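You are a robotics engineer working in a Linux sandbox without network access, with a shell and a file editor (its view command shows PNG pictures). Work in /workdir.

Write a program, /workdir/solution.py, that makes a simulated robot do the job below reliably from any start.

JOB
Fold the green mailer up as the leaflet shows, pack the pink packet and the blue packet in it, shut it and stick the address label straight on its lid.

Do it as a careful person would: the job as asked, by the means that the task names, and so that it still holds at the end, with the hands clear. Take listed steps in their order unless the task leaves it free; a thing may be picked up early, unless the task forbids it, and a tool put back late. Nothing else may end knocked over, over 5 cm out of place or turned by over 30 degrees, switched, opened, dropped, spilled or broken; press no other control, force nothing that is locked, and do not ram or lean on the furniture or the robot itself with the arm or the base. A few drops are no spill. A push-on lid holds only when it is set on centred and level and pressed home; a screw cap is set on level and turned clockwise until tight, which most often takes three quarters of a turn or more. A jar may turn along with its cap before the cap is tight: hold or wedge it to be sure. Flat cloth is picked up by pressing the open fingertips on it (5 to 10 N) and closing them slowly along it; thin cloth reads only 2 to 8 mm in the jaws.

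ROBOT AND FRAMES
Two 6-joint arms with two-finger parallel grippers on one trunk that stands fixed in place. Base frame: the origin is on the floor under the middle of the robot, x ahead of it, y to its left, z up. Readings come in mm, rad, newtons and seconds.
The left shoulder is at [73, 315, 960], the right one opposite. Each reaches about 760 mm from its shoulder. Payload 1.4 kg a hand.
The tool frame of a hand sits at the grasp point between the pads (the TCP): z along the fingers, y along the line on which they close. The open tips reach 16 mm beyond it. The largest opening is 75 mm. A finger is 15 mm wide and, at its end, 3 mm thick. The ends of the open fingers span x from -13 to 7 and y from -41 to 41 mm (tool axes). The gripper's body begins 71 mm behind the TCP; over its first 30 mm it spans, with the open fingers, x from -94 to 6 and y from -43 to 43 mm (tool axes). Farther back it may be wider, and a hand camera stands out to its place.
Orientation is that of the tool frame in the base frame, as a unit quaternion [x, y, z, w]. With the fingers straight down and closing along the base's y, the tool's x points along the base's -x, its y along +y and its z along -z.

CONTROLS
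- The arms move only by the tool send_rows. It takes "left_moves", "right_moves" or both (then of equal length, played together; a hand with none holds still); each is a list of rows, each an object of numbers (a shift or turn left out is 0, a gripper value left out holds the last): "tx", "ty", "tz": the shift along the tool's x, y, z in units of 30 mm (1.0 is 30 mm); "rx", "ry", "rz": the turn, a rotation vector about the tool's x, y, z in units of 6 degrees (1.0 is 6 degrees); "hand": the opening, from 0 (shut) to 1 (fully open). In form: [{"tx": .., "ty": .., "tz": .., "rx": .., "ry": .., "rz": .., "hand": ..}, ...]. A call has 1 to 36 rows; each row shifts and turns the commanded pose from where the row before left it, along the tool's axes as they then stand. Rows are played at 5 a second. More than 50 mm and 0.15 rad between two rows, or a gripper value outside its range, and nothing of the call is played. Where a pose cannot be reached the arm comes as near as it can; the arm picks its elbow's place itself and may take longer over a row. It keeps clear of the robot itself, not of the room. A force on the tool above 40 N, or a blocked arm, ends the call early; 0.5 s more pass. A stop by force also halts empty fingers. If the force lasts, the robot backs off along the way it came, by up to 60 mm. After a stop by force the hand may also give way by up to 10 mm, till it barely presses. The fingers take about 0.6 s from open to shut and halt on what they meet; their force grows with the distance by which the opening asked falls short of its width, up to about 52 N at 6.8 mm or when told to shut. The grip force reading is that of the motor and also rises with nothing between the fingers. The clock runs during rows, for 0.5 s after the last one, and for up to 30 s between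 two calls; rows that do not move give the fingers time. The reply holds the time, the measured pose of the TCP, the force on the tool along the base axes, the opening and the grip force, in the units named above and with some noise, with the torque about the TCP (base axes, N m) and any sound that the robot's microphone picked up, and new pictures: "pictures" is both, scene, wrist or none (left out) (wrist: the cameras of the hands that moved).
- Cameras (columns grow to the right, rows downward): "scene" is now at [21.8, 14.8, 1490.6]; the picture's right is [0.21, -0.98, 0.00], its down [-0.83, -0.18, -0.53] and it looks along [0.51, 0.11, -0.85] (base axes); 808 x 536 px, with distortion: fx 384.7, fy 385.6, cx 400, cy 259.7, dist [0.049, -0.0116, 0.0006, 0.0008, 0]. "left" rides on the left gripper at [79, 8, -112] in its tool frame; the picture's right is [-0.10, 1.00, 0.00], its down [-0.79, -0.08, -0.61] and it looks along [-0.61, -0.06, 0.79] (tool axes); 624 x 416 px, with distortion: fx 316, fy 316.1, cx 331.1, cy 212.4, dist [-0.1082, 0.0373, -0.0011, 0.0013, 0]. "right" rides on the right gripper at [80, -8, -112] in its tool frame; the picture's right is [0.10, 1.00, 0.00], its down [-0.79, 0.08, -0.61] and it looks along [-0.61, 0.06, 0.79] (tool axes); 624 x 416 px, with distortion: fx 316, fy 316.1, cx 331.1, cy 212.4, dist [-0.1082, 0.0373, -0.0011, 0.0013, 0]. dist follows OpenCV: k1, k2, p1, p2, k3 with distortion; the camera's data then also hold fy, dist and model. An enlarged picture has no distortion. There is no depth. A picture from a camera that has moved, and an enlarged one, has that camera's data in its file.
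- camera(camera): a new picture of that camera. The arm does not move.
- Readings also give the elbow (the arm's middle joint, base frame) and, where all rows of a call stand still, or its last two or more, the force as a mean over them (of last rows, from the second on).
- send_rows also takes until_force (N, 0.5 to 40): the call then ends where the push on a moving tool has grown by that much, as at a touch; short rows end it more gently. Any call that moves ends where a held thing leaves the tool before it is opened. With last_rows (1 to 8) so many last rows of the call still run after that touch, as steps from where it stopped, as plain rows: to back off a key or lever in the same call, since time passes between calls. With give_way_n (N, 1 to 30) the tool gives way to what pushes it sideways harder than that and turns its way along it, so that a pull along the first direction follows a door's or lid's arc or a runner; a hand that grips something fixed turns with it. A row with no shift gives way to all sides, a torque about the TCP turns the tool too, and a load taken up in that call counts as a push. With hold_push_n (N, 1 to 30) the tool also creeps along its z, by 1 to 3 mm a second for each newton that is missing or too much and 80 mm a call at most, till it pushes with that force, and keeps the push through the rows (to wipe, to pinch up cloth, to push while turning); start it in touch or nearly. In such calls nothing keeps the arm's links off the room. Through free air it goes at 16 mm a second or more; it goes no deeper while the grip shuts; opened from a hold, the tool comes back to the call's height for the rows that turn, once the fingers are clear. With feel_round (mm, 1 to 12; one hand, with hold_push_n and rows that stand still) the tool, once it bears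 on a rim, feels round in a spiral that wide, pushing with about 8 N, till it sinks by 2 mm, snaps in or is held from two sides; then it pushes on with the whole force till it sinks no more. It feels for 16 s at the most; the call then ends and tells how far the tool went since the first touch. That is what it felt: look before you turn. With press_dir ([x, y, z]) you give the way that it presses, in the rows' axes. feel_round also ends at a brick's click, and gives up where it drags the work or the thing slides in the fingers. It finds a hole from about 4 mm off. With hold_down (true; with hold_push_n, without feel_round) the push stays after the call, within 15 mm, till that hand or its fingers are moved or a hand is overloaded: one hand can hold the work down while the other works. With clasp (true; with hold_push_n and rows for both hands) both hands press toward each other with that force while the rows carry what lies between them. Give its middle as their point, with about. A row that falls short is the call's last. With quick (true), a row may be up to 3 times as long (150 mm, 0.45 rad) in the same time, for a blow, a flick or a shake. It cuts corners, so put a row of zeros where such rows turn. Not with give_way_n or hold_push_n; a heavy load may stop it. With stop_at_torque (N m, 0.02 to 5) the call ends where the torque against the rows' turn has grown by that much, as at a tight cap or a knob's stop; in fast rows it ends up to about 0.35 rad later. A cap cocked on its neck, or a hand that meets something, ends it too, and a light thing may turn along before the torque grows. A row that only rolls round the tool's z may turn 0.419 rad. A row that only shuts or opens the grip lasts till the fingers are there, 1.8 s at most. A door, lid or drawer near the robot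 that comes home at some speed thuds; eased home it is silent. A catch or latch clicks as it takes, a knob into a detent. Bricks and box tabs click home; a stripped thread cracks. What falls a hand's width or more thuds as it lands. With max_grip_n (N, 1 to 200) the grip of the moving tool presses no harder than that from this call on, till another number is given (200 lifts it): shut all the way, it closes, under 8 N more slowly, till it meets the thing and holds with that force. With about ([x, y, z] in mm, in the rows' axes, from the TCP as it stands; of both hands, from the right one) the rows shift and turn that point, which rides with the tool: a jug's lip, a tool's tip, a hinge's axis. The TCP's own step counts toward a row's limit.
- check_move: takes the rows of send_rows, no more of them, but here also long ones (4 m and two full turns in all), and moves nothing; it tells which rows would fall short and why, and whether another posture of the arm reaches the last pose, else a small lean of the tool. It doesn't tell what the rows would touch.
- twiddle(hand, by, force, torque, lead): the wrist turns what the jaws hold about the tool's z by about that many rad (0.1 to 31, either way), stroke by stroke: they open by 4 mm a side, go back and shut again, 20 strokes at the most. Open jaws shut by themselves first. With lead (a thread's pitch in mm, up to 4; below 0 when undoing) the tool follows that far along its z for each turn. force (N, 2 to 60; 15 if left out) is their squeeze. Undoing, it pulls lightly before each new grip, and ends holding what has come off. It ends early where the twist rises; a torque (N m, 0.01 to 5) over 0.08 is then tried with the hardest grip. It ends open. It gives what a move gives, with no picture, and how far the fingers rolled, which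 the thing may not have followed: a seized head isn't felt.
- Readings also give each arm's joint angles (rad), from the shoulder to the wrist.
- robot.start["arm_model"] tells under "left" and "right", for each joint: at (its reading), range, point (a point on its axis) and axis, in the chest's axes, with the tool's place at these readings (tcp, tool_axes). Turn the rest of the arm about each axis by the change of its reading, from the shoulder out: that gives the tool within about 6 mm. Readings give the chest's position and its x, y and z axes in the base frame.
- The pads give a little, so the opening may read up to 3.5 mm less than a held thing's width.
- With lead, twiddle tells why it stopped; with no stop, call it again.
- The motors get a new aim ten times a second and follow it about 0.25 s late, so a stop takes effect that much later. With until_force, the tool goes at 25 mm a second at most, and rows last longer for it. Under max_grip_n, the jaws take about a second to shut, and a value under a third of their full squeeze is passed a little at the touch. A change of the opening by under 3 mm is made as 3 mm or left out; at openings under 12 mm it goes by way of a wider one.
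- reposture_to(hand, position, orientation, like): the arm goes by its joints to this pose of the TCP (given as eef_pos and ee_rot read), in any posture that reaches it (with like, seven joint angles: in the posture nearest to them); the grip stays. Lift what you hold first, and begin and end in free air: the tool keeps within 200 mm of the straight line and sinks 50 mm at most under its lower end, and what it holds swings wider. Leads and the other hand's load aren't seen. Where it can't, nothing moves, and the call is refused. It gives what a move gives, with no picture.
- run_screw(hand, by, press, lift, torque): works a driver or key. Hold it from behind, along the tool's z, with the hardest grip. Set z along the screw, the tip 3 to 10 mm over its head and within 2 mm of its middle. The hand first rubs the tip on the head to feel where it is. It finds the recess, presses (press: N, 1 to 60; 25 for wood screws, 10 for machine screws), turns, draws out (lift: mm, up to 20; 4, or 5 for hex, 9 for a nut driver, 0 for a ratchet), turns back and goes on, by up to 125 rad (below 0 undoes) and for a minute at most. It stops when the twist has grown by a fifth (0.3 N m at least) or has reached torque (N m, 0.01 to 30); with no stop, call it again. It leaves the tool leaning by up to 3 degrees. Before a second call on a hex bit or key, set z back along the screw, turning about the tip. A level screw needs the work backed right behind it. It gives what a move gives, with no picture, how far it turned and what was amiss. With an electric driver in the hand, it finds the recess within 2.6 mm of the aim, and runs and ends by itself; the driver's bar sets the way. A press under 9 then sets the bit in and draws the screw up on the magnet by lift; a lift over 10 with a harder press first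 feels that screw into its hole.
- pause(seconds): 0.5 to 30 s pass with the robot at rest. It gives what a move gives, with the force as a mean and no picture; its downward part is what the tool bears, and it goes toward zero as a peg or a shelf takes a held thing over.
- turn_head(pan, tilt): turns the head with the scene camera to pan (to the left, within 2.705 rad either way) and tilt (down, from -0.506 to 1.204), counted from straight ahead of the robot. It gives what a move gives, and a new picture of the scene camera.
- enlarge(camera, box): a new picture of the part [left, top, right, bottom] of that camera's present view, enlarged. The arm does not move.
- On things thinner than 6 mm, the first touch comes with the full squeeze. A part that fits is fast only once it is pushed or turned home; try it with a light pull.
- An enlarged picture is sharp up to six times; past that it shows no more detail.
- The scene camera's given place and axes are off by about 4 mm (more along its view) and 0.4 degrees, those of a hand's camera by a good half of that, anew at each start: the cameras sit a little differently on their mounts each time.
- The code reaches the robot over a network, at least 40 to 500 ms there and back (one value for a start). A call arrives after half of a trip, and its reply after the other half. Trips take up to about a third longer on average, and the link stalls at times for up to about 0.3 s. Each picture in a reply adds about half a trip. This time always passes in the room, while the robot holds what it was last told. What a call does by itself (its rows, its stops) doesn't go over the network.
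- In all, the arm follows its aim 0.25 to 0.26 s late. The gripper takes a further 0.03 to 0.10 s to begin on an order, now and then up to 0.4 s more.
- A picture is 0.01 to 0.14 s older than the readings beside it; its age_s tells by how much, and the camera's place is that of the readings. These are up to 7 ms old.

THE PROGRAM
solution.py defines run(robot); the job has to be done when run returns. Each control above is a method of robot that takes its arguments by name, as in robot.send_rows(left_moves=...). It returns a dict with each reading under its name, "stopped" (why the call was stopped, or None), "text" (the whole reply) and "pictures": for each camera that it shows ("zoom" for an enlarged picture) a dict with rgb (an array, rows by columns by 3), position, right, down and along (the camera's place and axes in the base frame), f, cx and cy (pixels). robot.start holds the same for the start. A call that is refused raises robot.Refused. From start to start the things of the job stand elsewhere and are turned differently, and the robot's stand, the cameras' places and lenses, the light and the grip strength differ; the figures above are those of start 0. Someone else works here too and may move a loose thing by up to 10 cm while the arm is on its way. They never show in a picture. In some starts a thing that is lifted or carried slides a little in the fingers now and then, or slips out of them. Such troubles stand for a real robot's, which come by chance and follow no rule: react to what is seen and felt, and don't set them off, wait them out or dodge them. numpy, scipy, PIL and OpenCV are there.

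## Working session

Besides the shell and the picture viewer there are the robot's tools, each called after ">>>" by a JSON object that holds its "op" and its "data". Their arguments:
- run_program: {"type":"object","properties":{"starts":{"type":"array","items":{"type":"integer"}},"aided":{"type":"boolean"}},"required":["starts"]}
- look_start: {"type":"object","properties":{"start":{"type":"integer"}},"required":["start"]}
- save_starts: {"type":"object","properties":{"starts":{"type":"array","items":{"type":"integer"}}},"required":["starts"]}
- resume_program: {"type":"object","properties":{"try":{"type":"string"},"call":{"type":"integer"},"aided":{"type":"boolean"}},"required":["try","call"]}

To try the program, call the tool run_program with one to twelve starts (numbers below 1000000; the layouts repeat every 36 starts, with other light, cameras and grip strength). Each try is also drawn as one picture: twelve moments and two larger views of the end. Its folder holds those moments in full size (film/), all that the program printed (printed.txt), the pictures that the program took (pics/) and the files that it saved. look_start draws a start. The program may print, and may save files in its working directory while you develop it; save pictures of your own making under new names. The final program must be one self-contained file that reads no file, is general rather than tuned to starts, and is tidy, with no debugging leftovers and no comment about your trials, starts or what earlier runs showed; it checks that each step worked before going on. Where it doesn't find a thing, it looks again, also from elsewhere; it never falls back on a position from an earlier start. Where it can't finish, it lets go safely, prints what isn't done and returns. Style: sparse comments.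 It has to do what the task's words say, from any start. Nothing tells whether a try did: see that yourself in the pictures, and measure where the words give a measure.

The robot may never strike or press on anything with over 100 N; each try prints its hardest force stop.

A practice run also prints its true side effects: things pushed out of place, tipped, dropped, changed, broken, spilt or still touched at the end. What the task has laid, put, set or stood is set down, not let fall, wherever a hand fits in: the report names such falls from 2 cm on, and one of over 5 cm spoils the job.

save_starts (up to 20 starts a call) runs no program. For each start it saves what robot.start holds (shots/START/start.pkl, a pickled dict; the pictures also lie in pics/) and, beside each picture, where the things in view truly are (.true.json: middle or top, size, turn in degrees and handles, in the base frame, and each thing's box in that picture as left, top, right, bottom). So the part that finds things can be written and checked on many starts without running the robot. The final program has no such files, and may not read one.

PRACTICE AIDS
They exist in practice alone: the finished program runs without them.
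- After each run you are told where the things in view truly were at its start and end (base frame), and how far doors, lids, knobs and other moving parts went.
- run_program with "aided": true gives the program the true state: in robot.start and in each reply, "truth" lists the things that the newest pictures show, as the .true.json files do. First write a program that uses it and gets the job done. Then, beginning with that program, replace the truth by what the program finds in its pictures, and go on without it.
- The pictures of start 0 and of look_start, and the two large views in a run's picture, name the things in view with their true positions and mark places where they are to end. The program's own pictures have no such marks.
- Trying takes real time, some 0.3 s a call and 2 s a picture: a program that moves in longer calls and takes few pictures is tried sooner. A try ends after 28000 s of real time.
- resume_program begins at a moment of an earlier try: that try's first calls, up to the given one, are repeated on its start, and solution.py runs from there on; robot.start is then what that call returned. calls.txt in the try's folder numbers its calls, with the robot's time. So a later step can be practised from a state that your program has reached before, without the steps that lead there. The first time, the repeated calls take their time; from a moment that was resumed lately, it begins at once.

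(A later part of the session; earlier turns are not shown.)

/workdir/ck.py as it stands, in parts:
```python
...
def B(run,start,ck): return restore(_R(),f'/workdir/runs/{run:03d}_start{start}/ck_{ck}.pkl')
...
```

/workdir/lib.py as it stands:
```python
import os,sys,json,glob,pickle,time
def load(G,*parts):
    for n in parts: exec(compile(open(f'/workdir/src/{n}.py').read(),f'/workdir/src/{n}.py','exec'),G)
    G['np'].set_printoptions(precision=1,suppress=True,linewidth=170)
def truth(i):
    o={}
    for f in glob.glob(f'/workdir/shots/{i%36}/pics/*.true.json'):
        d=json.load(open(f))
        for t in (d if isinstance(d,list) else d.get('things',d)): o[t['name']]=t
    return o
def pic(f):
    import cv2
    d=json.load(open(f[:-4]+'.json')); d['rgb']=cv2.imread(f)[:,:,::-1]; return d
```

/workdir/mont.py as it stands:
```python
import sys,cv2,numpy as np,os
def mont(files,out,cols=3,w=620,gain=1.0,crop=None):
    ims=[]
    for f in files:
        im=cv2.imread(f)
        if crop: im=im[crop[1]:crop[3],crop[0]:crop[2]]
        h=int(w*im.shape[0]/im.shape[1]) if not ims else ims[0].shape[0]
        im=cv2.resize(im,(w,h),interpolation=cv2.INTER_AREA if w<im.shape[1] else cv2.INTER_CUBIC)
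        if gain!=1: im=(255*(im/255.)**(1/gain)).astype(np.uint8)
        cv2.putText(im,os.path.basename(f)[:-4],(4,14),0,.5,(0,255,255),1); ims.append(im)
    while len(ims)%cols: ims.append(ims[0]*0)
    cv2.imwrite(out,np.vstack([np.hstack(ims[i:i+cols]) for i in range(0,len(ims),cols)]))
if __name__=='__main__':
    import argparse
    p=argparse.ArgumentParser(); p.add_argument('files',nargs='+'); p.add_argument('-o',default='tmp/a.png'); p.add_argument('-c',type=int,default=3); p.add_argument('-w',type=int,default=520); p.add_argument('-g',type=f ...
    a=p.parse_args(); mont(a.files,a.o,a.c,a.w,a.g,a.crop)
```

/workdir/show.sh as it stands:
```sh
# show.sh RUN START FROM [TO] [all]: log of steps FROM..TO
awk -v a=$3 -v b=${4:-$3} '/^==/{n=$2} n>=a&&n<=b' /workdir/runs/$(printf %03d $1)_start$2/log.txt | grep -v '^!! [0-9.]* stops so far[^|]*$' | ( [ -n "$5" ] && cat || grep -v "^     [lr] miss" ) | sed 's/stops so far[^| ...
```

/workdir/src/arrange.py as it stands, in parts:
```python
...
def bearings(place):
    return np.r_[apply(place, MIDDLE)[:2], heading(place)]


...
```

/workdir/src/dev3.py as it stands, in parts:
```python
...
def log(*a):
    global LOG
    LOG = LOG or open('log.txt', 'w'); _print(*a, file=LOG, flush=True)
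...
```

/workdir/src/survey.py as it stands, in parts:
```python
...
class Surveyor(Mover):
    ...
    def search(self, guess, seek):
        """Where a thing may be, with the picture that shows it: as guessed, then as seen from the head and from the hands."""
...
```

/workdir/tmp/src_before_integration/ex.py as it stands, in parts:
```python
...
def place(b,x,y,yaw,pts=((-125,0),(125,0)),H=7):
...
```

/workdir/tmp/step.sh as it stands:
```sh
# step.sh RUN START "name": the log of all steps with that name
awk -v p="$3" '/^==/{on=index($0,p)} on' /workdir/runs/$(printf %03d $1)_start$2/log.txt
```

```bash
cd /workdir && W=230 sh show.sh 90 27 4 10 | cut -c1-230
```

```text
== 4 raise the back wall | call 199 t 551.0 real 1011 cpu 21
  plan raise the back wall [-5, 31, 11, 74, 24, 9, 28, 186, 15] {'left joints': (5, 6)}
  plan break the back crease [40, 10, 108] {}
  glance s060 309 15 [379, -55, 740] -91 true [382, -52, 741] -91 Lfe=-37 Rfe=-37 front=94
* s061 broken [410, -53, 793] -91 tilt 59 Lfe=-37 Lo=3 Rfe=-37 back=59 front=46 open [0.0, 2.0]
* s062 lifted [286, -20, 896] -79 tilt 56 Lfe=-37 Rfe=-37 back=26 front=62 open [0.0, 2.0]
* s063 down [378, -50, 742] -90 Lfe=-37 Rfe=-37 back=81 front=83 lid=-2 open [2.1, 2.1]
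* s064 bent [375, -45, 744] -90 tilt 3 Lbe=-27 Lfe=-32 Rfe=-32 back=148 front=65 lid=-35 open [2.4, 2.2]
  look s065 463 1 [380, -52, 740] -91 true [383, -49, 741] -91 Rfe=-32
== 5 fold the left back ear | call 257 t 682.1 real 1464 cpu 28
  plan fold an ear [37, -23, -49, -29, 21, 36, 1, 90] {}
  glance s066 364 6 [379, -53, 740] -91 true [382, -49, 741] -91 Lbe=-20 Lfe=-32 Rbe=-20 Rfe=-32 back=84 lid=-22
* s067 ear [382, -50, 741] -91 Lbe=137 Lfe=-32 Rbe=-20 Rfe=-32 back=75 open [0.0, 0.0]
  look s068 454 1 [379, -53, 740] -91 true [382, -49, 741] -91 Rfe=-32
== 6 fold the left front ear | call 290 t 748.6 real 1618 cpu 30
  plan fold an ear [36, 7, -56, -20, 20, 35, 0, 90] {}
  glance s069 358 10 [379, -53, 740] -91 true [382, -49, 741] -91 Lbe=81 Lfe=-32 Rbe=-20 Rfe=-32 back=75 lid=-22
* s070 ear [382, -49, 741] -91 Lbe=81 Lfe=140 Rbe=-20 Rfe=-32 back=75 front=80 open [0.0, 0.0]
  look s071 443 1 [379, -53, 740] -91 true [382, -49, 741] -91 Rfe=-32
== 7 fold the right back ear | call 317 t 813.5 real 1766 cpu 34
  plan fold an ear [36, -20, -49, -30, 20, 35, 0, 90] {'right fingers': (3, 1)}
  glance s072 359 0 [379, -53, 740] -91 true [382, -49, 741] -91 Lbe=81 Lfe=82 Rbe=-20 Rfe=-32 back=75 front=80 lid=-22
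* s073 ear [382, -49, 741] -91 Lbe=81 Lfe=82 Rbe=142 Rfe=-32 back=78 front=80 lid=-22 open [0.0, 0.0]
  look s074 429 2 [380, -53, 740] -91 true [383, -49, 741] -91 Rbe=84 Rfe=-32
== 8 fold the right front ear | call 347 t 882.6 real 1916 cpu 40
  elsewhere fold an ear 0.0 4.0 [ 10. 107.  31.]
  plan move the box [1, 0, 0, 0, 0, 0] {}
  glance s075 160 17 [379, -52, 740] -91 true [383, -49, 741] -91 Lbe=81 Lfe=82 Rbe=84 Rfe=-32 back=78 front=80 lid=-22
  look s076 415 5 [377, 107, 740] -59 true [379, 110, 742] -59 Lbe=81 Lfe=82 lid=-23
  plan fold an ear [48, -9, -22, -26, 3, 24, 10, 89] {'right fingers': (4, 4)}
  glance s077 354 5 [377, 107, 740] -59 true [379, 110, 741] -59 Lbe=81 Lfe=82 Rbe=84 Rfe=-31 back=77 front=80 lid=-23
* s078 ear [379, 110, 741] -59 Lbe=81 Lfe=82 Rbe=84 Rfe=143 back=77 front=83 lid=-23 open [0.0, 0.0]
  look s079 404 5 [377, 107, 740] -59 true [379, 110, 741] -59 Lbe=81 Lfe=82 lid=-23
== 9 bend the right side up | call 387 t 984.6 real 2121 cpu 57
  plan tip the box [64, 3, -7] {}
  glance s080 164 5 [377, 107, 740] -59 true [379, 110, 741] -59 Lbe=81 Lfe=82 Rbe=84 Rfe=84(90) back=77 front=83 lid=-23
* s081 rocked [404, 68, 821] -59 tilt 64 Lbe=81 Lfe=82 Rbe=83 Rfe=85 Ro=64 back=77 front=83 open [0.0, 2.0]
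  look s082 407 6 [376, 112, 740] -58 true [378, 115, 741] -58 Lbe=81 Lfe=82 lid=-23
== 10 lock the right side | call 400 t 1021.4 real 2191 cpu 58
  plan roll a side wall [19, -25, 20, 35, 0, 90] {}
  glance s083 342 6 [376, 112, 740] -58 true [378, 115, 741] -58 Lbe=81 Lfe=82 Rbe=83 Rfe=84(89) Ro=33 back=77 lid=-23
* s084 up [378, 115, 741] -58 Lbe=81 Lfe=82 Ri=8 Rt=9 back=77 open [0.0, 69.6]
* s085 over [378, 115, 741] -58 Lbe=81 Lfe=82 Ri=22 Ro=85 Rt=73 back=78 open [0.0, 67.1]
* s086 rolled [378, 115, 741] -58 Lbe=81 Lfe=82 Rt=60 back=80 open [0.0, 38.2]
* s087 squeezed [379, 115, 741] -59 Lbe=81 Lfe=82 Ri=118 Rt=62 back=82 open [0.0, 8.3]
  seat 18 [ 3. -3. -5.] [-2. -2. 19.]
  seat 23 [ 4. -3. -4.] [-2.  0. 23.]
  seat 27 [ 6. -3.  2.] [-3.  1. 24.]
  seat 30 [ 7. -4.  2.] [-2.  2. 26.]
* s088 clicked [379, 115, 741] -58 Lbe=81 Lfe=82 Ri=110 Rt=70 back=83 open [0.0, 9.0]
FAILED the tabs of a side wall did not click
* s089 failed [379, 115, 741] -59 Lbe=81 Lfe=82 Rbe=84 Rfe=85 Ri=69 Ro=52 Rt=39 back=83 open [0.0, 19.0]
  look s090 415 8 [377, 111, 740] -59 true [379, 115, 741] -59 Lbe=81 Lfe=82 lid=-23
```

```bash
cd /workdir && cat > tmp/walls.py <<'E'
import re,glob,sys
for run in sys.argv[1:]:
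  for d in sorted(glob.glob(f'runs/{int(run):03d}_start*'),key=lambda d:int(d.split('start')[1])):
    out=[];step='';last=None
    for l in open(d+'/log.txt'):
        if l.startswith('=='):
            if step and last and any(w in step for w in('ear','bend','lock')): out.append(''.join(w[0] for w in step.split()[1:] if w!='the')+':'+last)
            step=l[3:].split('|')[0].strip(); last=None
        g=lambda k:(re.search(r' %s=(-?\d+)'%k,l) or [0,'90'])[1]
        if l.startswith('  glance'): last=g('front')+'/'+g('back')
        if l.startswith('*') and ' bent ' in l: out.append('[%s]'%g('back'))
        if l.startswith('*') and ' front ' in l: out.append('[%s]'%g('front'))
    print(d[-7:],' '.join(out)[:120])
E
python3 tmp/walls.py 83 90; sh tmp/step.sh 90 27 "raise the back" | grep miss | tail -22
```

```text
start12 [158] [149] flbe:90/90 flfe:90/81 frbe:83/81 frfe:83/82 brsu:86/82 lrs:90/82 blsu:90/90 lls:90/90
start13 [156] [151] flbe:90/90 flfe:90/82 frbe:82/82 frfe:82/83 brsu:84/83 lrs:90/83 blsu:90/90 lls:90/90
start14 [155] [151] flbe:90/90 flfe:90/81 frbe:85/81 frfe:85/80 brsu:86/80 lrs:90/80 lrs:90/84 blsu:90/90 lls:90/90
start15 [155] [152] flbe:90/90 flfe:90/82 frbe:82/82 frfe:82/80 brsu:83/80 lrs:90/80 blsu:90/90 lls:90/90
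start16 [156] [149] flbe:90/90 flfe:90/82 frbe:80/82 frfe:82/81 brsu:84/81 lrs:90/82 blsu:90/90 lls:90/90
start17 [159] [156] flbe:90/93 flfe:90/82 frbe:85/82 frfe:82/84 brsu:86/84 lrs:86/83 blsu:88/90 lls:90/90
start18 [159] [149] flbe:93/90 flbe:90/90 flfe:90/82 frbe:80/82 frfe:80/78 brsu:81/78 lrs:90/79 blsu:88/90 lls:90/90
start19 [157] [149] flbe:90/90 flfe:90/82 frbe:83/82 frfe:83/81 brsu:84/81 lrs:90/81 blsu:90/90 lls:90/90
start20 [158] [151] flbe:90/90 flfe:90/82 frbe:82/82 frfe:80/80 brsu:83/80 lrs:90/81 blsu:90/90 lls:90/90
start21 [156] [151] flbe:90/90 flfe:90/82 frbe:81/82 frfe:81/81 brsu:83/81 lrs:90/81 blsu:90/90 lls:90/90
start22 [155] [150] flbe:90/90 flfe:90/82 frbe:82/82 frfe:81/81 brsu:84/81 lrs:90/81 blsu:90/90 lls:90/90
start23 [154] [151] flbe:90/90 flfe:90/82 frbe:84/82 frfe:83/83 brsu:85/83 lrs:90/80 blsu:90/90 lls:90/90
start24 [156] [147] flbe:90/90 flfe:90/81 frbe:83/81 frfe:83/78 brsu:81/78 lrs:90/79 blsu:88/90 lls:90/90
start25 [157] [151] flbe:90/90 flfe:90/82 frbe:81/82 frfe:81/80 brsu:84/80 lrs:90/81 blsu:88/90 lls:90/90
start26 [156] [149] flbe:90/90 flfe:90/82 frbe:82/82 frfe:82/85 brsu:85/85 lrs:90/84 blsu:90/90 lls:90/90 lls:90/90 lls:90/90 ll
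start27 [157] [148] flbe:90/84 flfe:90/75 frbe:80/75 frfe:80/77 brsu:83/77 lrs:90/77 lrs:90/83
start28 [159] [152] flbe:94/90 flfe:93/82 frbe:83/82 frfe:82/79 brsu:80/79 lrs:90/79 blsu:90/90 lls:90/90
start29 [158] [148] flbe:90/90 flfe:90/80 frbe:84/80
start30 [158] [148] flbe:90/85 flfe:90/76 frbe:84/76 frfe:84/72 brsu:86/72 lrs:90/73
start31 [156] [149] flbe:90/90 flfe:90/82 frbe:81/82 frfe:81/82 brsu:84/82 lrs:90/82 blsu:90/90 lls:90/90
start32 [156] [150] flbe:90/90 flfe:90/82 frbe:84/82 frfe:84/81 brsu:84/81 lrs:90/81 blsu:90/90 lls:90/90
start33 [119]
start34 [158] [153] flbe:93/94 flfe:93/83 frbe:83/83 frfe:82/82 brsu:87/82 lrs:90/83 blsu:90/90 lls:90/90
start35 [159] [148] flbe:90/90 flfe:90/81 frbe:84/81 frfe:84/80 brsu:83/80 lrs:90/80 blsu:88/90 lls:90/90
     l miss [ 1.8 -2.8  2.8] F [7. 0. 0.] extra [-0.3] read [ 7.5  0.3 -3.5]
     r miss [ 1.2 -1.3 -1.4] F [ 5.3 -0.  -1. ] extra [-1.8] read [0.8 4.8 2.5]
     l miss [-4.8 -6.4  4.7] F [ 9.5 -0.  -0. ] extra [-0.7] read [ 9.1 -1.9 -1.5]
     r miss [ 3.3  0.3 -2.1] F [ 6.1 -0.  -1. ] extra [-1.4] read [ 3.1  4.4 -2.4]
     l miss [-6.5 -7.   4.9] F [ 9.5 -0.  -0. ] extra [-1.4] read [ 7.3  0.8 -4.5]
     r miss [ 3.4 -0.1 -2. ] F [ 6.1 -0.  -1. ] extra [-0.9] read [4.4 0.9 0.7]
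     l miss [-6.1 -7.   5.2] F [ 9.5 -0.  -0. ] extra [-2.] read [ 5.6  2.7 -2.9]
     r miss [ 4.   0.3 -1.8] F [ 6.1 -0.  -1. ] extra [-0.4] read [4.6 2.3 0.7]
     l miss [ 1.6 -7.1  6.3] F [10.9 -0.   0. ] extra [-1.8] read [11.7 -4.6 -0.6]
     r miss [ 3.5  0.4 -2.6] F [ 5.6 -0.  -1. ] extra [0.1] read [ 5.7 -0.1 -6.8]
     l miss [10.4 -7.3  5. ] F [10.9  0.   0. ] extra [-0.7] read [13.4 -6.8  0.3]
     r miss [ 3.8  0.9 -3.4] F [ 4.3 -0.  -1. ] extra [0.7] read [ 4.5  1.2 -4.2]
     l miss [ 7.9 -8.6  5. ] F [10.9  0.   0. ] extra [0.1] read [16.3 -8.  -0.9]
     r miss [ 3.7  0.9 -3.8] F [ 4.3 -0.  -1. ] extra [1.2] read [ 5.   1.6 -0.5]
     l miss [ 8.6 -8.6  4.9] F [10.9  0.   0. ] extra [1.] read [11.5  0.3 -0.6]
     r miss [ 3.8  0.7 -3.7] F [ 4.3 -0.  -1. ] extra [1.8] read [ 4.7  0.3 -1.5]
     l miss [ 7.1 -9.4  4.5] F [10.9  0.   0. ] extra [1.7] read [13.2 -2.5 -0.6]
     r miss [ 3.5 -0.  -3.6] F [ 4.3 -0.  -1. ] extra [2.3] read [ 5.3  1.2 -2.3]
     l miss [ 6.6 -9.8  4.5] F [10.9  0.   0. ] extra [2.4] read [11.5  1.2 -1.4]
     r miss [ 4.1  0.8 -4.1] F [ 4.3 -0.  -1. ] extra [2.9] read [ 5.7  2.5 -2.4]
     l miss [  5.8 -10.    4.4] F [10.9  0.   0. ] extra [3.] read [10.3  2.  -1.1]
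     r miss [ 3.6 -0.3 -3.9] F [ 4.3 -0.  -1. ] extra [3.4] read [ 4.8  1.8 -0.2]
```

```bash
cd /workdir && for r in 83 90; do for d in runs/0${r}_start*; do s=${d##*start}; echo $s $(sh tmp/step.sh $r $s "raise the back" | grep miss | tail -2 | sed 's/F \[[^]]*\]//' | tr -s ' ') $(sh tmp/step.sh $r $s "raise the back" | grep -c 'force on'); done; done | cut -c1-200
```

```text
12 l miss [ 4.1 -10.3 2.7] extra [4.1] read [12.8 2.1 0.2] r miss [ 2.9 -1. -6.2] extra [0.9] read [ 6.4 0.3 -2.7] 0
13 l miss [ 6. -11.1 -6.5] extra [5.] read [16.2 0.4 4.1] r miss [ 0.8 -6.8 -6.8] extra [0.2] read [ 3.6 -0.2 -2. ] 0
14 l miss [ 4.9 -4.5 0.9] extra [5.] read [15.9 -0.8 0.1] r miss [-1.8 -1.5 -8.7] extra [-2.1] read [ 1.8 0.8 -5.1] 0
15 l miss [ 5.2 -2.6 5.3] extra [5.] read [16.3 -3.5 1.5] r miss [ 0.2 1.8 -5.3] extra [-2.9] read [ 1.3 -2.1 -3.1] 0
16 l miss [ 4.8 -6.8 4.8] extra [5.] read [14. 1.2 0.8] r miss [ 2.6 1.9 -6.4] extra [1.3] read [ 4. -1.5 -3. ] 0
17 l miss [ 2.6 -1.7 -1.2] extra [4.8] read [14.5 -0.9 2.5] r miss [-1.8 -2.7 -8.1] extra [-2.5] read [ 1. -0.2 -4.7] 0
18 l miss [ 4.1 -12. -2.3] extra [4.8] read [16.6 -1.4 1.4] r miss [ 2.2 0.3 -6.4] extra [1.8] read [ 3.4 -0.8 -2.8] 0
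19 l miss [ 2.4 -3.8 -0. ] extra [4.6] read [13.1 -0.7 1.6] r miss [ 2.6 -7. -4.1] extra [-2.1] read [ 2.6 -0.5 -5. ] 0
20 l miss [ 4. -7. -1.7] extra [4.9] read [16.1 -1.4 3.1] r miss [ 0.3 -4.5 -8.2] extra [-0.7] read [ 3.5 2. -3.5] 0
21 l miss [ 5.7 -1.6 -5.6] extra [5.] read [17.1 -2.2 2.2] r miss [-0.1 -8. -7. ] extra [-2.5] read [ 0.8 -1.8 -0.1] 0
22 l miss [ 5.4 -9. -10. ] extra [3.8] read [14.8 1.7 -0.9] r miss [ 3.8 -8.2 -1.7] extra [-0.4] read [ 8. 1. -13.] 0
23 l miss [ 5.7 -3.5 -2. ] extra [4.9] read [16.6 -0.8 2.1] r miss [ 1.6 -4.9 -4.4] extra [-1.9] read [ 4.9 2. -10.3] 0
24 l miss [ 6. -7.8 -0.7] extra [3.1] read [13.9 -0.2 -0.7] r miss [ 2.8 -1. -3.8] extra [3.6] read [ 8.5 2.7 -2.5] 0
25 l miss [ 6.2 -5.2 3.2] extra [5.] read [17.9 -3.5 -0.3] r miss [ 0.8 4. -6.4] extra [-1.8] read [ 2.1 -0.8 -2.5] 0
26 l miss [ 6.6 -9. 1.9] extra [5.] read [14.7 1.4 -2.6] r miss [ 2.8 -3. -6.3] extra [0.2] read [ 3.3 0.6 -4.2] 0
27 l miss [ 5.8 -10. 4.4] extra [3.] read [10.3 2. -1.1] r miss [ 3.6 -0.3 -3.9] extra [3.4] read [ 4.8 1.8 -0.2] 0
28 l miss [ 5.7 -1.5 -1.7] extra [5.] read [15.7 -0.4 0.9] r miss [ 1.3 -5.6 -6.9] extra [0.2] read [ 3.4 1.5 -0.6] 0
29 l miss [ 4.7 -11.4 3. ] extra [2.7] read [13.7 -1.1 0.8] r miss [ 5. -6.6 -2.1] extra [5.] read [ 8.5 1.6 -1.6] 0
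30 l miss [ 0.1 -11.5 -3.1] extra [2.6] read [10.8 1.9 -0.5] r miss [ 7.9 -3.3 -1.2] extra [1.] read [ 8.5 1.6 -9.4] 0
31 l miss [ 3.9 -8.9 1.4] extra [4.9] read [15.2 -2.2 -0.1] r miss [ 2.7 -0.3 -3. ] extra [0.7] read [ 5.5 0.3 -4.4] 0
32 l miss [ -1.4 -16.6 -6.2] extra [4.1] read [13.9 0.5 0.4] r miss [ 9.5 -5.3 -1.1] extra [-0.1] read [ 4.9 -0.4 -4.3] 0
33 0
34 l miss [ 1.5 -4.6 1.1] extra [5.] read [17.4 -3.4 2.9] r miss [ 0. -3.7 -8.4] extra [-3.4] read [ 1.5 -3.2 -1.2] 0
35 l miss [ 3.7 -8.2 -8.5] extra [4.1] read [13. 2. 0.7] r miss [ 5.1 -15.8 -0.3] extra [3.6] read [ 13.9 -3.6 -11.9] 0
```

```bash
cd /workdir && cat > tmp/seat.py <<'E'
import re,glob,sys
for run in sys.argv[1:]:
  for d in sorted(glob.glob(f'runs/{int(run):03d}_start*'),key=lambda d:int(d.split('start')[1])):
    out=[];step=''
    for l in open(d+'/log.txt'):
        if l.startswith('=='): step=l
        if 'lock the' not in step: continue
        S='R' if 'right' in step else 'L'
        g=lambda k:(re.search(r' %s=(-?\d+)'%k,l) or [0,'90'])[1]
        if l.startswith('*') and ' over ' in l: out.append('| %s b%s over %s/%s'%(S,g('back'),g(S+'t'),g(S+'i')))
        if l.startswith('*') and ' squeezed ' in l: out.append('sq %s b%s'%(g(S+'t'),g('back')))
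        if l.startswith('  seat'): seat=l.split()[1]+'('+l.split()[-1].strip('.]')+')'
        if l.startswith('*') and ' clicked ' in l: out.append('%s t%s'%(seat,g(S+'t')))
    print(d[-2:],' '.join(out)[:150])
E
python3 tmp/seat.py 83 90
```

```text
12 | R b83 over 69/18 sq 70 b86 18(21) t86 | L b90 over 90/7 sq 76 b90 18(20) t83
13 | R b83 over 78/11 sq 72 b86 18(21) t82 | L b90 over 86/9 sq 67 b90 18(18) t80
14 | R b81 over 70/16 | R b84 over 77/102 sq 86 b90 18(23) t86 | L b90 over 79/9 sq 75 b90 18(21) t83
15 | R b81 over 76/13 sq 76 b84 18(21) t80 | L b90 over 84/10 sq 78 b90 18(19) t81
16 | R b83 over 71/19 sq 69 b85 18(17) t80 | L b90 over 90/8 sq 74 b90 18(21) t81
17 | R b83 over 90/11 sq 69 b86 18(21) t82 | L b90 over 76/10 sq 71 b90 18(24) t83
18 | R b80 over 78/19 sq 68 b83 27(28) t80 | L b90 over 86/7 sq 74 b90 18(22) t80
19 | R b82 over 65/28 sq 74 b86 18(19) t81 | L b90 over 78/11 sq 76 b90 18(17) t81
20 | R b83 over 72/26 sq 70 b85 18(17) t80 | L b90 over 85/7 sq 75 b90 18(18) t81
21 | R b82 over 66/21 sq 70 b84 18(22) t81 | L b90 over 83/10 sq 75 b90 18(16) t81
22 | R b82 over 71/15 sq 72 b86 18(20) t80 | L b90 over 90/8 sq 75 b90 18(17) t80
23 | R b82 over 72/19 sq 69 b84 18(20) t80 | L b90 over 90/8 sq 68 b90 18(20) t80
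24 | R b80 over 79/16 sq 70 b83 23(26) t82 | L b90 over 90/10 sq 73 b90 18(19) t80
25 | R b82 over 63/27 sq 71 b85 18(18) t80 | L b90 over 85/8 sq 76 b90 18(24) t90
26 | R b84 over 77/11 sq 72 b86 18(17) t80 | L b90 over 73/12 sq 75 b90 18(19) t81
27 | R b78 over 73/22 sq 62 b82 30(26) t70 | R b82 over 40/71 sq -2 b90
28 | R b80 over 72/19 sq 72 b83 23(26) t81 | L b90 over 79/11 sq 76 b90 18(21) t84
29 
30 | R b73 over 61/36 sq 55 b79 30(31) t63
31 | R b83 over 75/14 sq 74 b86 18(18) t81 | L b90 over 90/7 sq 78 b90 18(20) t82
32 | R b82 over 66/17 sq 70 b85 18(16) t81 | L b90 over 74/10 sq 71 b90 18(16) t80
33 
34 | R b83 over 78/11 sq 72 b86 18(18) t82 | L b90 over 74/11 sq 76 b90 18(19) t81
35 | R b82 over 83/12 sq 70 b84 18(16) t80 | L b90 over 90/8 sq 77 b90 18(20) t80
```

```bash
cd /workdir && cat > tmp/ears.py <<'E'
import re,glob,sys
for run in sys.argv[2:]:
  for d in sorted(glob.glob(f'runs/{int(run):03d}_start*'),key=lambda d:int(d.split('start')[1])):
    out=[];step=''
    for l in open(d+'/log.txt'):
        if l.startswith('=='):
            if out: print(d[-2:],step.split()[4][0],plan,' '.join(out)[:110])
            step=l; out=[]
        if sys.argv[1]+' ear' not in step: continue
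        if 'plan fold' in l: plan=','.join(l.split('[')[1].split(', ')[:4])
        if ' miss ' in l: m=[float(x) for x in l.split('[')[1].split(']')[0].split()]; out.append('%.0f/%.0f'%(m[1],m[2]))
E
python3 tmp/ears.py back 90; sh tmp/step.sh 90 29 "right back ear" | cut -c1-170
```

```text
24 l 50,-24,-32,-22 2/-5 4/-7 2/-7 1/-7 -3/-9 -6/-9 -9/-11 -8/-11 -7/-9 -2/-6 4/-4 4/-5
24 r 42,-30,-43,6 -3/-3 -2/2 -2/2 -3/4 -6/6 -7/5 -8/6 -9/6 -12/5 -8/7 -5/4 -0/2
25 l 41,-17,-51,0 2/-4 3/-6 2/-7 -1/-7 -2/-6 -2/-5 -8/-6 -12/-9 -7/-5 -2/-3 3/-3
25 r 55,-26,-18,16 -3/-6 -2/-2 -1/-0 -3/-1 -1/1 -2/3 -3/4 -4/7 -8/9 -9/10 -5/9 -2/6 2/7
26 l 42,-30,-39,5 -4/2 -3/-1 -5/-2 -4/-3 -8/-4 -7/-5 -8/-6 -9/-8 -12/-9 -8/-6 -4/-4 1/-4
26 r 36,-19,-56,8 -2/-3 -0/1 -1/2 0/4 -2/6 -2/8 -6/9 -11/10 -10/8 -5/5 -4/7
27 l 37,-23,-49,-29 1/-2 1/-3 -0/-4 -1/-3 -1/-2 -3/-3 -10/-3 -10/-4 -11/-6 -7/-9 -9/-8 -8/-6 -5/-5 -1/0 6/2 6/1
27 r 36,-20,-49,-30 3/1 5/4 4/4 7/4 6/4 -0/6 -3/5 -5/7 -7/8 -11/9 -9/9 -7/8 -4/6
28 l 44,-25,-34,-29 3/-4 2/-2 -0/-4 -1/-4 -3/-6 -7/-8 -10/-9 -10/-10 -5/-8 -2/-7 4/-8
28 r 35,-14,-58,12 -5/-1 -4/3 -4/4 -6/5 -7/4 -9/5 -10/7 -10/8 -10/6 -9/8 -7/8 -2/5 2/2 3/2 4/2 6/4
29 l 34,-9,-81,-24 1/-5 1/-7 0/-10 -1/-9 -1/-7 -4/-7 -8/-8 -11/-10 -9/-10 -6/-9 -2/-3 -2/-3 -2/-4
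29 r 38,-19,-47,-30 1/6 1/11 0/10 -2/10 -5/8 -8/8 -12/8 -11/9 -14/11 -16/11 -16/10 -15/8 -9/2 -6/0
30 l 37,-25,-48,-30 -0/-3 -1/-4 -1/-4 0/-6 1/-6 -6/-6 -9/-8 -6/-6 -2/-5 1/-6 7/-7 7/-8
30 r 58,-23,-11,26 5/-26 4/-26 5/-25 12/-27 9/-25 3/-8 0/-5 -0/-6 2/-6 4/-7 6/-8 4/-4 5/0 6/4 8/6
31 l 34,-9,-86,-24 4/-2 3/-2 2/-3 2/-4 2/-4 -3/-6 -9/-8 -10/-10 -7/-7 -2/-4
31 r 41,-25,-40,6 -2/-1 -1/3 -1/4 -1/6 -4/8 -5/8 -8/9 -11/10 -7/9 -3/5 0/8
32 l 41,-19,-50,-1 2/-2 6/-5 6/-6 4/-8 6/-8 6/-8 2/-8 -0/-9 -1/-8 2/-8 6/-9
32 r 51,-35,-14,3 -2/-1 2/2 4/5 4/6 3/8 3/8 4/8 1/9 -1/9 -1/10 1/10
34 l 52,-26,-30,-30 4/-5 5/-8 6/-8 3/-8 3/-7 2/-8 -2/-8 -8/-12 -8/-10 -5/-9 -3/-11 -2/-10 0/-7
34 r 51,-34,-14,3 -3/-4 -1/0 -1/-1 -0/4 0/5 -2/8 -3/9 -4/9 -7/10 -7/14 -4/11 -5/9
35 l 52,-24,-25,-30 2/-4 5/-6 5/-7 5/-6 3/-6 -0/-9 -5/-12 -8/-11 -4/-9 -1/-8
35 r 42,-24,-40,10 -2/-2 0/2 2/6 -1/9 -3/8 -5/9 -10/12 -7/9 -4/5 -2/5
== 8 fold the right back ear | call 306 t 626.7 real 1453 cpu 30
  elsewhere fold an ear -5.0 2.0 [  2. -27.  -2.]
  plan move the box [1, 0, 0, 0, 0, 0] {}
  glance s069 203 21 [413, -17, 740] -87 true [411, -18, 741] -88 Lbe=82 Lfe=84 Rbe=-32 Rfe=-31 back=80 front=84(91) lid=-27
  look s070 443 1 [390, -26, 740] -92 true [388, -27, 741] -92 Rbe=-31 Rfe=-31
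  plan fold an ear [38, -19, -47, -30, 20, 35, 1, 90] {'right fingers': (2, 1)}
  glance s071 352 5 [390, -26, 740] -92 true [388, -27, 741] -92 Lbe=82 Lfe=84 Rbe=-31 Rfe=-31 back=80 front=84 lid=-27
     r miss [-5.2  0.9  6.3] F [0.6 0.  0. ] extra [-0.9] read [ 3.4  0.  -0.3]
     r miss [-3.   0.9 11.2] F [0.6 0.  0. ] extra [-1.4] read [ 0.9 -0.6  0.2]
     r miss [-1.8  0.3 10.5] F [1.2 0.  0. ] extra [-1.7] read [ 3.2 -0.9  0.6]
     r miss [ 1.4 -1.9  9.7] F [1.2 0.  0. ] extra [-1.4] read [ 3.1  1.4 -0. ]
     r miss [ 5.6 -4.7  7.8] F [ 1.2  0.  -0. ] extra [-0.6] read [3.2 1.1 1.3]
     r miss [ 0.8 -7.5  8.5] F [ 1.2  0.  -0. ] extra [-0.5] read [ 0.3  0.8 -0.1]
     r miss [ -2.6 -12.3   8.3] F [ 1.7  0.3 -0. ] extra [-0.9] read [2.4 1.8 2.7]
     r miss [  1.3 -11.4   8.7] F [ 1.7  0.3 -0.3] extra [-0.6] read [2.1 1.6 1.5]
     r miss [  3.5 -14.1  10.9] F [ 1.7  0.3 -0.8] extra [0.2] read [0.9 1.1 2.1]
     r miss [  5.3 -15.5  10.7] F [ 1.7  0.2 -1.2] extra [1.5] read [0.5 0.1 0.7]
     r miss [  4.1 -15.7  10.3] F [ 1.7  0.2 -1.2] extra [2.4] read [1.3 0.6 1.7]
     r miss [  1.  -15.3   7.6] F [ 1.7  0.2 -1.2] extra [2.7] read [ 0.7 -1.8  0.1]
     r miss [-1.7 -8.7  1.8] F [ 1.7  0.2 -1.2] extra [2.3] read [0.5 0.  3.3]
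     r miss [-0.4 -5.6  0.5] F [ 1.7  0.2 -1.2] extra [2.3] read [-0.5 -0.5  1.5]
* s072 ear [388, -27, 741] -92 Lbe=82 Lfe=84 Rbe=123 Rfe=-31 back=42 front=84 open [0.0, 0.0]
  look s073 402 14 [390, -26, 740] -92 true [388, -27, 741] -92 Rbe=72 Rfe=-31
```

```bash
cd /workdir && grep -h "plan raise the front" runs/0{80,83,90}_start*/log.txt | cut -c28-75 | awk -F, '{print $1 $2 $3 $4}' | tr '\n' ';'; echo; W=190 sh show.sh 90 33 2 5 all | cut -c1-170 | awk 'NR<=46'
```

```text
 [31 6 37 -26; [43 9 37 -25; [54 15 26 -25; [50 8 37 -25; [35 14 34 -25; [30 7 39 -26; [31 5 40 -26; [44 8 37 -25; [43 5 29 -25; [35 14 30 -25; [43 10 29 -25; [31 4 38 -26; [50 9 37 -25; [50 7 37 -25; [42 11 37 -30; [43 9 36 -27; [48 13 38 -26; [42 14 39 -25; [45 0 20 -25; [50 10 36 -25; [43 12 37 -27; [43 7 39 -25; [48 14 42 -26; [43 11 35 -29; [37 5 40 -25; [36 12 24 -27; [49 13 26 -29; [50 8 36 -25; [48 17 29 -25; [41 15 40 -26; [44 5 25 -25; [50 11 8 -26; [32 1 9 -25; [40 20 42 -25; [49 14 25 -25; [50 11 25 -26;
== 2 lift the front wall | call 118 t 272.5 real 454 cpu 12
  plan lift the front wall [1, 46, 3] {}
  glance s044 210 11 [382, 62, 740] -92 true [372, 64, 741] -92 
* s045 nudged [374, 64, 742] -92  open [0.0, 71.9]
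* s046 shut [374, 64, 741] -92  open [0.0, 70.4]
* s047 tipped [374, 64, 742] -92 front=9 open [0.0, 57.2]
  look s048 340 0 [385, 62, 740] -92 true [375, 64, 742] -92 
== 3 lift the front wall | call 135 t 308.5 real 524 cpu 13
  plan lift the front wall [1, 45, 3] {}
  glance s049 211 10 [385, 62, 740] -92 true [375, 64, 742] -92 front=9
* s050 nudged [375, 64, 742] -92 front=9 open [0.0, 72.6]
* s051 shut [374, 64, 742] -92 front=9 open [0.0, 68.2]
* s052 tipped [374, 64, 741] -92 front=41 open [0.0, 58.6]
!! 336.6 stopped in row 1 (right hand): the force on the tool passed its limit at 40 N (the readings are from after the stop)
  look s053 339 0 [390, 63, 740] -91 true [380, 65, 742] -91 
== 4 raise the front wall | call 152 t 344.2 real 590 cpu 13
  plan raise the front wall [40, 20, 42, -25, 41, 7, 106] {}
  glance s054 287 2 [390, 63, 740] -91 true [380, 65, 741] -91 front=16
     r miss [4.8 3.  9.6] F [ 0.9  0.  -0. ] extra [0.8] read [2.  0.6 1.7]
     r miss [ 6.2  4.7 10.5] F [ 0.9  0.  -0. ] extra [1.9] read [-0.4 -5.1 -3.9]
     r miss [ 3.4  6.3 14.1] F [ 0.9  0.  -0. ] extra [2.4] read [ 0.1 -2.7 -1.7]
     r miss [-3.4 12.5 17.5] F [ 2.8  0.1 -0. ] extra [2.] read [ 4.  -1.6  1.3]
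     r miss [-12.1  12.9  19. ] F [ 3.6  0.1 -0. ] extra [0.4] read [ 3.2 -0.9  0.7]
     r miss [-10.5  12.   19.6] F [ 3.6  0.1 -0. ] extra [-0.9] read [ 2.6  0.3 -0.1]
     r miss [-7.1 11.3 18.3] F [ 3.6  0.1 -0. ] extra [-1.9] read [ 3.6 -1.2  1. ]
     r miss [ 3.9  9.7 19.7] F [ 3.6  0.1 -0. ] extra [-1.4] read [ 2.9 -0.   3. ]
     r miss [ 4.5 11.2 18.2] F [ 3.6  0.1 -0. ] extra [-0.8] read [3.2 1.  3.1]
     r miss [ 1.  10.9 17.5] F [ 3.6  0.1 -0. ] extra [-0.7] read [3.2 1.7 3. ]
     r miss [-2.5 12.9 10. ] F [ 4.6  0.3 -0. ] extra [-1.] read [2.6 2.3 1.7]
     r miss [-5.  10.3 11.5] F [ 4.6  0.3 -0. ] extra [-1.8] read [ 5.7 -1.4 -2.2]
     r miss [-4.5 10.8 11. ] F [ 4.6  0.3 -0. ] extra [-2.5] read [ 4.6 -1.3 -0.7]
     r miss [-4.5 11.  10.7] F [ 4.6  0.3 -0. ] extra [-3.2] read [ 4.5 -1.5 -1.8]
     r miss [-0.2 13.6 12.2] F [ 4.6  0.3 -0. ] extra [-3.3] read [ 5.6 -0.6 -1.5]
     r miss [ 3.4 17.8 12.4] F [ 4.6  0.4 -0. ] extra [-2.5] read [ 7.3 -0.8 -1.4]
     r miss [ 2.8 19.3 14.9] F [ 4.6  0.4 -0. ] extra [-1.8] read [ 8.6 -0.3 -1.5]
     r miss [ 4.1 18.2 15.7] F [ 9.   0.9 -0. ] extra [-0.8] read [20.3  0.6 -6.2]
     r miss [ 3.6 17.8 15.1] F [ 9.   0.9 -0. ] extra [0.2] read [20.9  1.  -8. ]
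     r miss [ 6.5 18.6 15.2] F [ 9.6  1.  -0. ] extra [1.8] read [ 27.3   0.6 -12.6]
     r miss [ 6.3 17.8 15.8] F [ 9.6  1.  -0. ] extra [3.4] read [27.4  0.  -9.3]
     r miss [ 6.3 18.  15.6] F [ 9.6  1.  -0. ] extra [4.9] read [ 29.5   1.2 -10.4]
     r miss [ 5.8 21.8 14.9] F [ 9.6  1.  -0. ] extra [5.] read [ 34.9   2.7 -12.5]
     r miss [ 5.8 21.8 14.9] F [ 9.6  1.  -0. ] extra [5.] read [ 36.3   3.5 -12. ]
     r miss [ 5.8 21.8 14.9] F [ 9.6  1.  -0. ] extra [5.] read [ 35.6   2.4 -12.4]
     r miss [ 5.8 21.8 14.9] F [ 9.6  1.  -0. ] extra [5.] read [ 35.5   2.7 -12.1]
     r miss [ 5.8 21.8 14.9] F [ 9.6  1.  -0. ] extra [5.] read [ 35.7   2.2 -12.3]
     r miss [ 6.  21.4 15.2] F [ 9.6  1.  -0. ] extra [5.] read [ 35.5   2.6 -11.9]
```

```bash
cd /workdir && cat > tmp/fr.py <<'E'
import re,glob,sys
for run in sys.argv[1:]:
  for d in sorted(glob.glob(f'runs/{int(run):03d}_start*'),key=lambda d:int(d.split('start')[1])):
    out=[];step=''
    for l in open(d+'/log.txt'):
        if l.startswith('=='):
            if out: print(d[-2:],plan,rest,' '.join(out[:12:2]+out[-1:])[:110],'F',rd)
            step=l; out=[]
        if 'raise the front' not in step: continue
        if 'plan raise' in l: plan=','.join(l.split('[')[1].split(', ')[1:3])
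        if 'glance' in l: rest=(re.search(r'front=\S+',l) or ['-'])[0]
        if ' miss ' in l: m=[float(x) for x in l.split('[')[1].split(']')[0].split()]; out.append('%.0f/%.0f/%.0f'%tuple(m)); rd=l.split('read')[1].split('.')[0]
E
python3 tmp/fr.py 83 90; grep -h "tipped" runs/0{80,83,90}_start*/log.txt | grep -o "front=[0-9]*" | tr '\n' ' ' | sed 's/front=//g'
```

```text
12 9,37 front=12 2/-1/-0 3/-3/2 -2/-4/3 -10/-9/3 2/-5/5 0/-1/6 -0/1/6 F  [9
13 7,37 front=12 2/-2/2 2/-4/2 -6/-6/3 -7/-7/4 -0/-6/4 1/-5/4 1/-3/9 F  [12
14 11,37 front=12 2/-1/1 7/-3/3 -6/-6/3 -6/-6/3 -2/-4/4 -1/-4/2 1/-4/1 F  [11
15 9,36 front=14 1/-2/-0 3/-2/-0 -2/-2/1 -6/-5/1 0/-5/2 1/-3/2 1/-3/2 F  [11
16 13,38 front=11 2/-2/2 3/-4/1 -6/-6/3 -6/-7/3 0/-5/3 1/-4/4 1/-3/4 F  [11
17 14,39 front=13 1/-1/2 4/-2/3 -10/-2/6 -6/-1/6 4/-0/8 -2/1/7 -0/2/8 F  [13
18 0,20 front=12 1/-2/1 3/-4/2 -3/-8/2 -7/-8/2 5/-6/2 1/-7/3 -2/-6/3 F  [10
19 10,36 front=12 -0/-1/1 4/-3/1 -6/-6/3 -6/-6/2 1/-5/2 0/-5/2 -0/-6/4 F  [10
20 12,37 front=13 -0/-3/3 3/-5/4 2/-7/4 -10/-8/4 1/-7/5 1/-5/4 -1/-4/5 F  [10
21 7,39 front=10 2/-2/-1 4/-4/-0 -5/-6/1 -6/-6/0 3/-6/2 -11/-9/2 1/-1/6 F  [10
22 14,42 front=12 2/-1/-1 6/-2/0 2/-4/1 -12/-8/2 0/-5/3 -0/-4/2 0/-4/2 F  [9
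23 11,35 front=12 3/-2/-0 6/-3/1 -11/-3/2 -8/-2/2 5/1/4 -1/3/3 2/5/3 F  [16
24 5,40 front=12 0/-2/3 1/-4/4 1/-7/4 -11/-9/6 5/-5/7 3/-5/7 0/-4/6 F  [11
25 12,24 front=12 -1/-0/3 4/-2/3 1/-4/3 -5/-5/4 -5/-6/4 1/-5/4 0/-2/6 F  [11
26 13,26 front=11 2/-1/1 4/-2/2 -1/-2/3 -9/-9/3 3/-6/5 2/-4/5 0/-3/5 F  [12
27 8,36 front=11 -1/-2/2 3/-4/1 -3/-7/2 -7/-7/2 1/-6/4 1/-5/5 0/-2/6 F  [9
28 17,29 front=14 -0/-1/2 2/-3/2 1/-6/1 -8/-8/1 -7/-8/2 1/-5/2 0/-4/3 F  [11
29 15,40 front=11 2/-2/1 1/-6/2 -4/-8/2 -4/-8/2 -0/-7/2 1/-7/2 -0/-6/3 F  [10
30 5,25 front=13 2/-1/1 3/-2/1 -7/-3/2 -7/-3/3 -1/-3/3 0/-3/3 -1/-2/3 F  [12
31 11,8 front=11 2/-1/-1 5/-4/-2 5/-8/-2 -15/-8/-2 -8/-9/0 5/-6/-0 1/-4/-1 F  [14
32 1,9 front=15 1/-0/1 2/-2/0 -1/-4/1 -7/-6/1 3/-5/2 1/-4/1 1/-3/3 F  [12
33 20,42 front=16 5/3/10 3/6/14 -12/13/19 -7/11/18 4/11/18 -2/13/10 6/21/15 F  [ 35
34 14,25 front=12 1/-0/4 6/-3/6 -7/-4/7 -7/-4/7 3/-3/8 -0/-3/7 0/-3/8 F  [12
35 11,25 front=11 2/-1/-1 4/-3/-0 -7/-5/2 -7/-5/1 5/-4/2 -6/-6/2 -1/-4/2 F  [12
10 40 11 11 11 7 38 12 35 11 12 8 40 35 12 12 32 11 40 11 7 38 34 12 32 41 10 34 35 35 10 40 10 39 11 32 42 11 35 11 32 42 9 41 12 11 
```

```bash
cd /workdir && sh tmp/step.sh 90 26 "lock the left" | grep -v miss | cut -c1-330 | head -14; ls runs/090_start26 | grep fail | head
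```

```text
== 13 lock the left side | call 433 t 852.3 real 1968 cpu 57
  elsewhere roll a side wall -0.0 8.0 [23. 96.  5.]
  plan move the box [1, 3, 3, 0, 0, 0] {}
  glance s088 186 15 [407, 40, 740] -81 true [412, 40, 741] -81 Lbe=82 Lfe=84 Lo=32 lid=-32
  look s089 359 10 [419, 98, 740] -85 true [424, 99, 741] -85 Lbe=82 Lfe=84 Lo=32
  plan roll a side wall [19, -25, 19, 35, 1, 90] {}
  glance s090 281 14 [418, 99, 740] -85 true [424, 99, 741] -85 Lbe=82 Lfe=84(89) Lo=32 lid=-32
  route left 41 [0, 2, 1]
!! 898.6 the left forearm leant on something, up to 18 N | stopped in row 10 (left hand): the arm was blocked; the commanded pose is now the measured one
FAILED the left arm was stopped on its way
* s091 failed [424, 100, 741] -85 Lbe=82 Lfe=84 Lo=32 lid=-32 open [0.0, 0.0]
!! 901.0 the left forearm leant on something, up to 14 N
!! 903.9 the left forearm leant on something, up to 11 N
!! 905.2 the left forearm leant on something, up to 21 N | stopped in row 4 (left hand): the arm was blocked; the commanded pose is now the measured one
s091_failed.jpg
s094_failed.jpg
s097_failed.jpg
s100_failed.jpg
s149_failed.jpg
s153_failed.jpg
s157_failed.jpg
s161_failed.jpg
s165_failed.jpg
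```

```bash
cd /workdir && cat ck.py | head -30; python3 - <<'E'
exec(open('/workdir/ck.py').read())
b=B(90,26,14)
print('table',bearings(b.table)[2], b.table[:3,3], b.place[:3,3])
for o in b.others: print(o.min(0),o.max(0))
print({k:v[:3,3] for k,v in b.loose.items()})
E
grep -n "898.6\|905.2" runs/090_start26/calls.txt | cut -c1-200; python3 mont.py runs/090_start26/s091_failed.jpg -c 1 -w 700
```

```text
"""exec-able: B(run,start,ck) gives the worker of a checkpoint"""
import sys,os; sys.path.insert(0,'/workdir')
os.environ['OMP_NUM_THREADS']=os.environ['OPENBLAS_NUM_THREADS']='1'
from lib import load,truth,pic
load(globals(),*'core blank shape plan sight mover survey pack arrange fold lid label main dev3'.split())
log=print; UNTIL=None; LIMIT=1e9
class _R: start=None; Refused=Exception
def B(run,start,ck): return restore(_R(),f'/workdir/runs/{run:03d}_start{start}/ck_{ck}.pkl')
def zoom_of(run,start,snap):
    """the program's picture that a snap was drawn on"""
    import glob
    d=f'/workdir/runs/{run:03d}_start{start}'; s=cv2.imread(glob.glob(f'{d}/s{snap:03d}_*')[0]); best=None
    from PIL import Image
    for f in sorted(glob.glob(d+'/pics/*.png')):
        if Image.open(f).size==s.shape[1::-1]:
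            e=np.abs(cv2.GaussianBlur(cv2.imread(f),(0,0),.7)[::3,::3].astype(int)-s[::3,::3]).mean()
            if best is None or e<best[0]: best=e,f
    return pic(best[1])
def overlay(v,place,angles,k=1):
    im=cv2.resize(np.nan_to_num(v.rgb)[:,:,::-1].astype(np.uint8),None,fx=k,fy=k); P,N,_=contour(v.eye,place,angles); o,px=v.edges(P,N,7)
    for p,ok in zip(v.project(P),np.abs(o)<4.3*px): cv2.circle(im,tuple(int(round((c+.5)*k-.5)) for c in p),1,(255,255,0) if ok else (0,0,255),-1)
    q=v.project(P)*k; a,b=np.maximum(q.min(0)-25,0).astype(int),(q.max(0)+25).astype(int); return im[a[1]:b[1],a[0]:b[0]]
def side_by_side(*ims):
    h=max(i.shape[0] for i in ims); cv2.imwrite('/workdir/tmp/a.png',np.hstack([np.pad(i,((0,h-i.shape[0]),(0,4),(0,0))) for i in ims]))
def hand_pic(b,arm,run,start,snap):
    """a hand's picture as a View; sets the arm's joints from it"""
    p=zoom_of(run,start,snap); s=pickle.load(open(f'/workdir/shots/{start%36}/start.pkl','rb')); n=arm.name
    cam=inverse(frame(Rotation.from_quat(s[n+'_ee_rot']).as_matrix(),s[n+'_eef_pos']))@View(s['pictures'][n],np.eye(4)).pose
    arm.read=View(p,np.eye(4)).pose@inverse(cam); arm.q=arm.aim=arm.joints_for(arm.read); arm.lead=np.zeros(6)
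    return View(p,arm.pose@arm.mount@inverse(arm.read))
table -3.7499999999999996 [954.8 501.8 740. ] [418.7  99.2 740. ]
[720.   51.4 690. ] [ 993.9  488.  1010. ]
[ 652.  -804.6  690. ] [ 921.9 -652.  1010. ]
[ 460. -692.  690.] [ 564. -544.  775.]
{'pink': array([549.8, 313.4, 749. ]), 'blue': array([648.6, 376.5, 747. ]), 'label': array([ 541.4, -397.1,  815. ]), 'feeder': array([ 541.4, -397.1,  815. ])}
453:453 898.6 s send_rows
454:454 898.6 s enlarge
459:459 905.2 s send_rows
```

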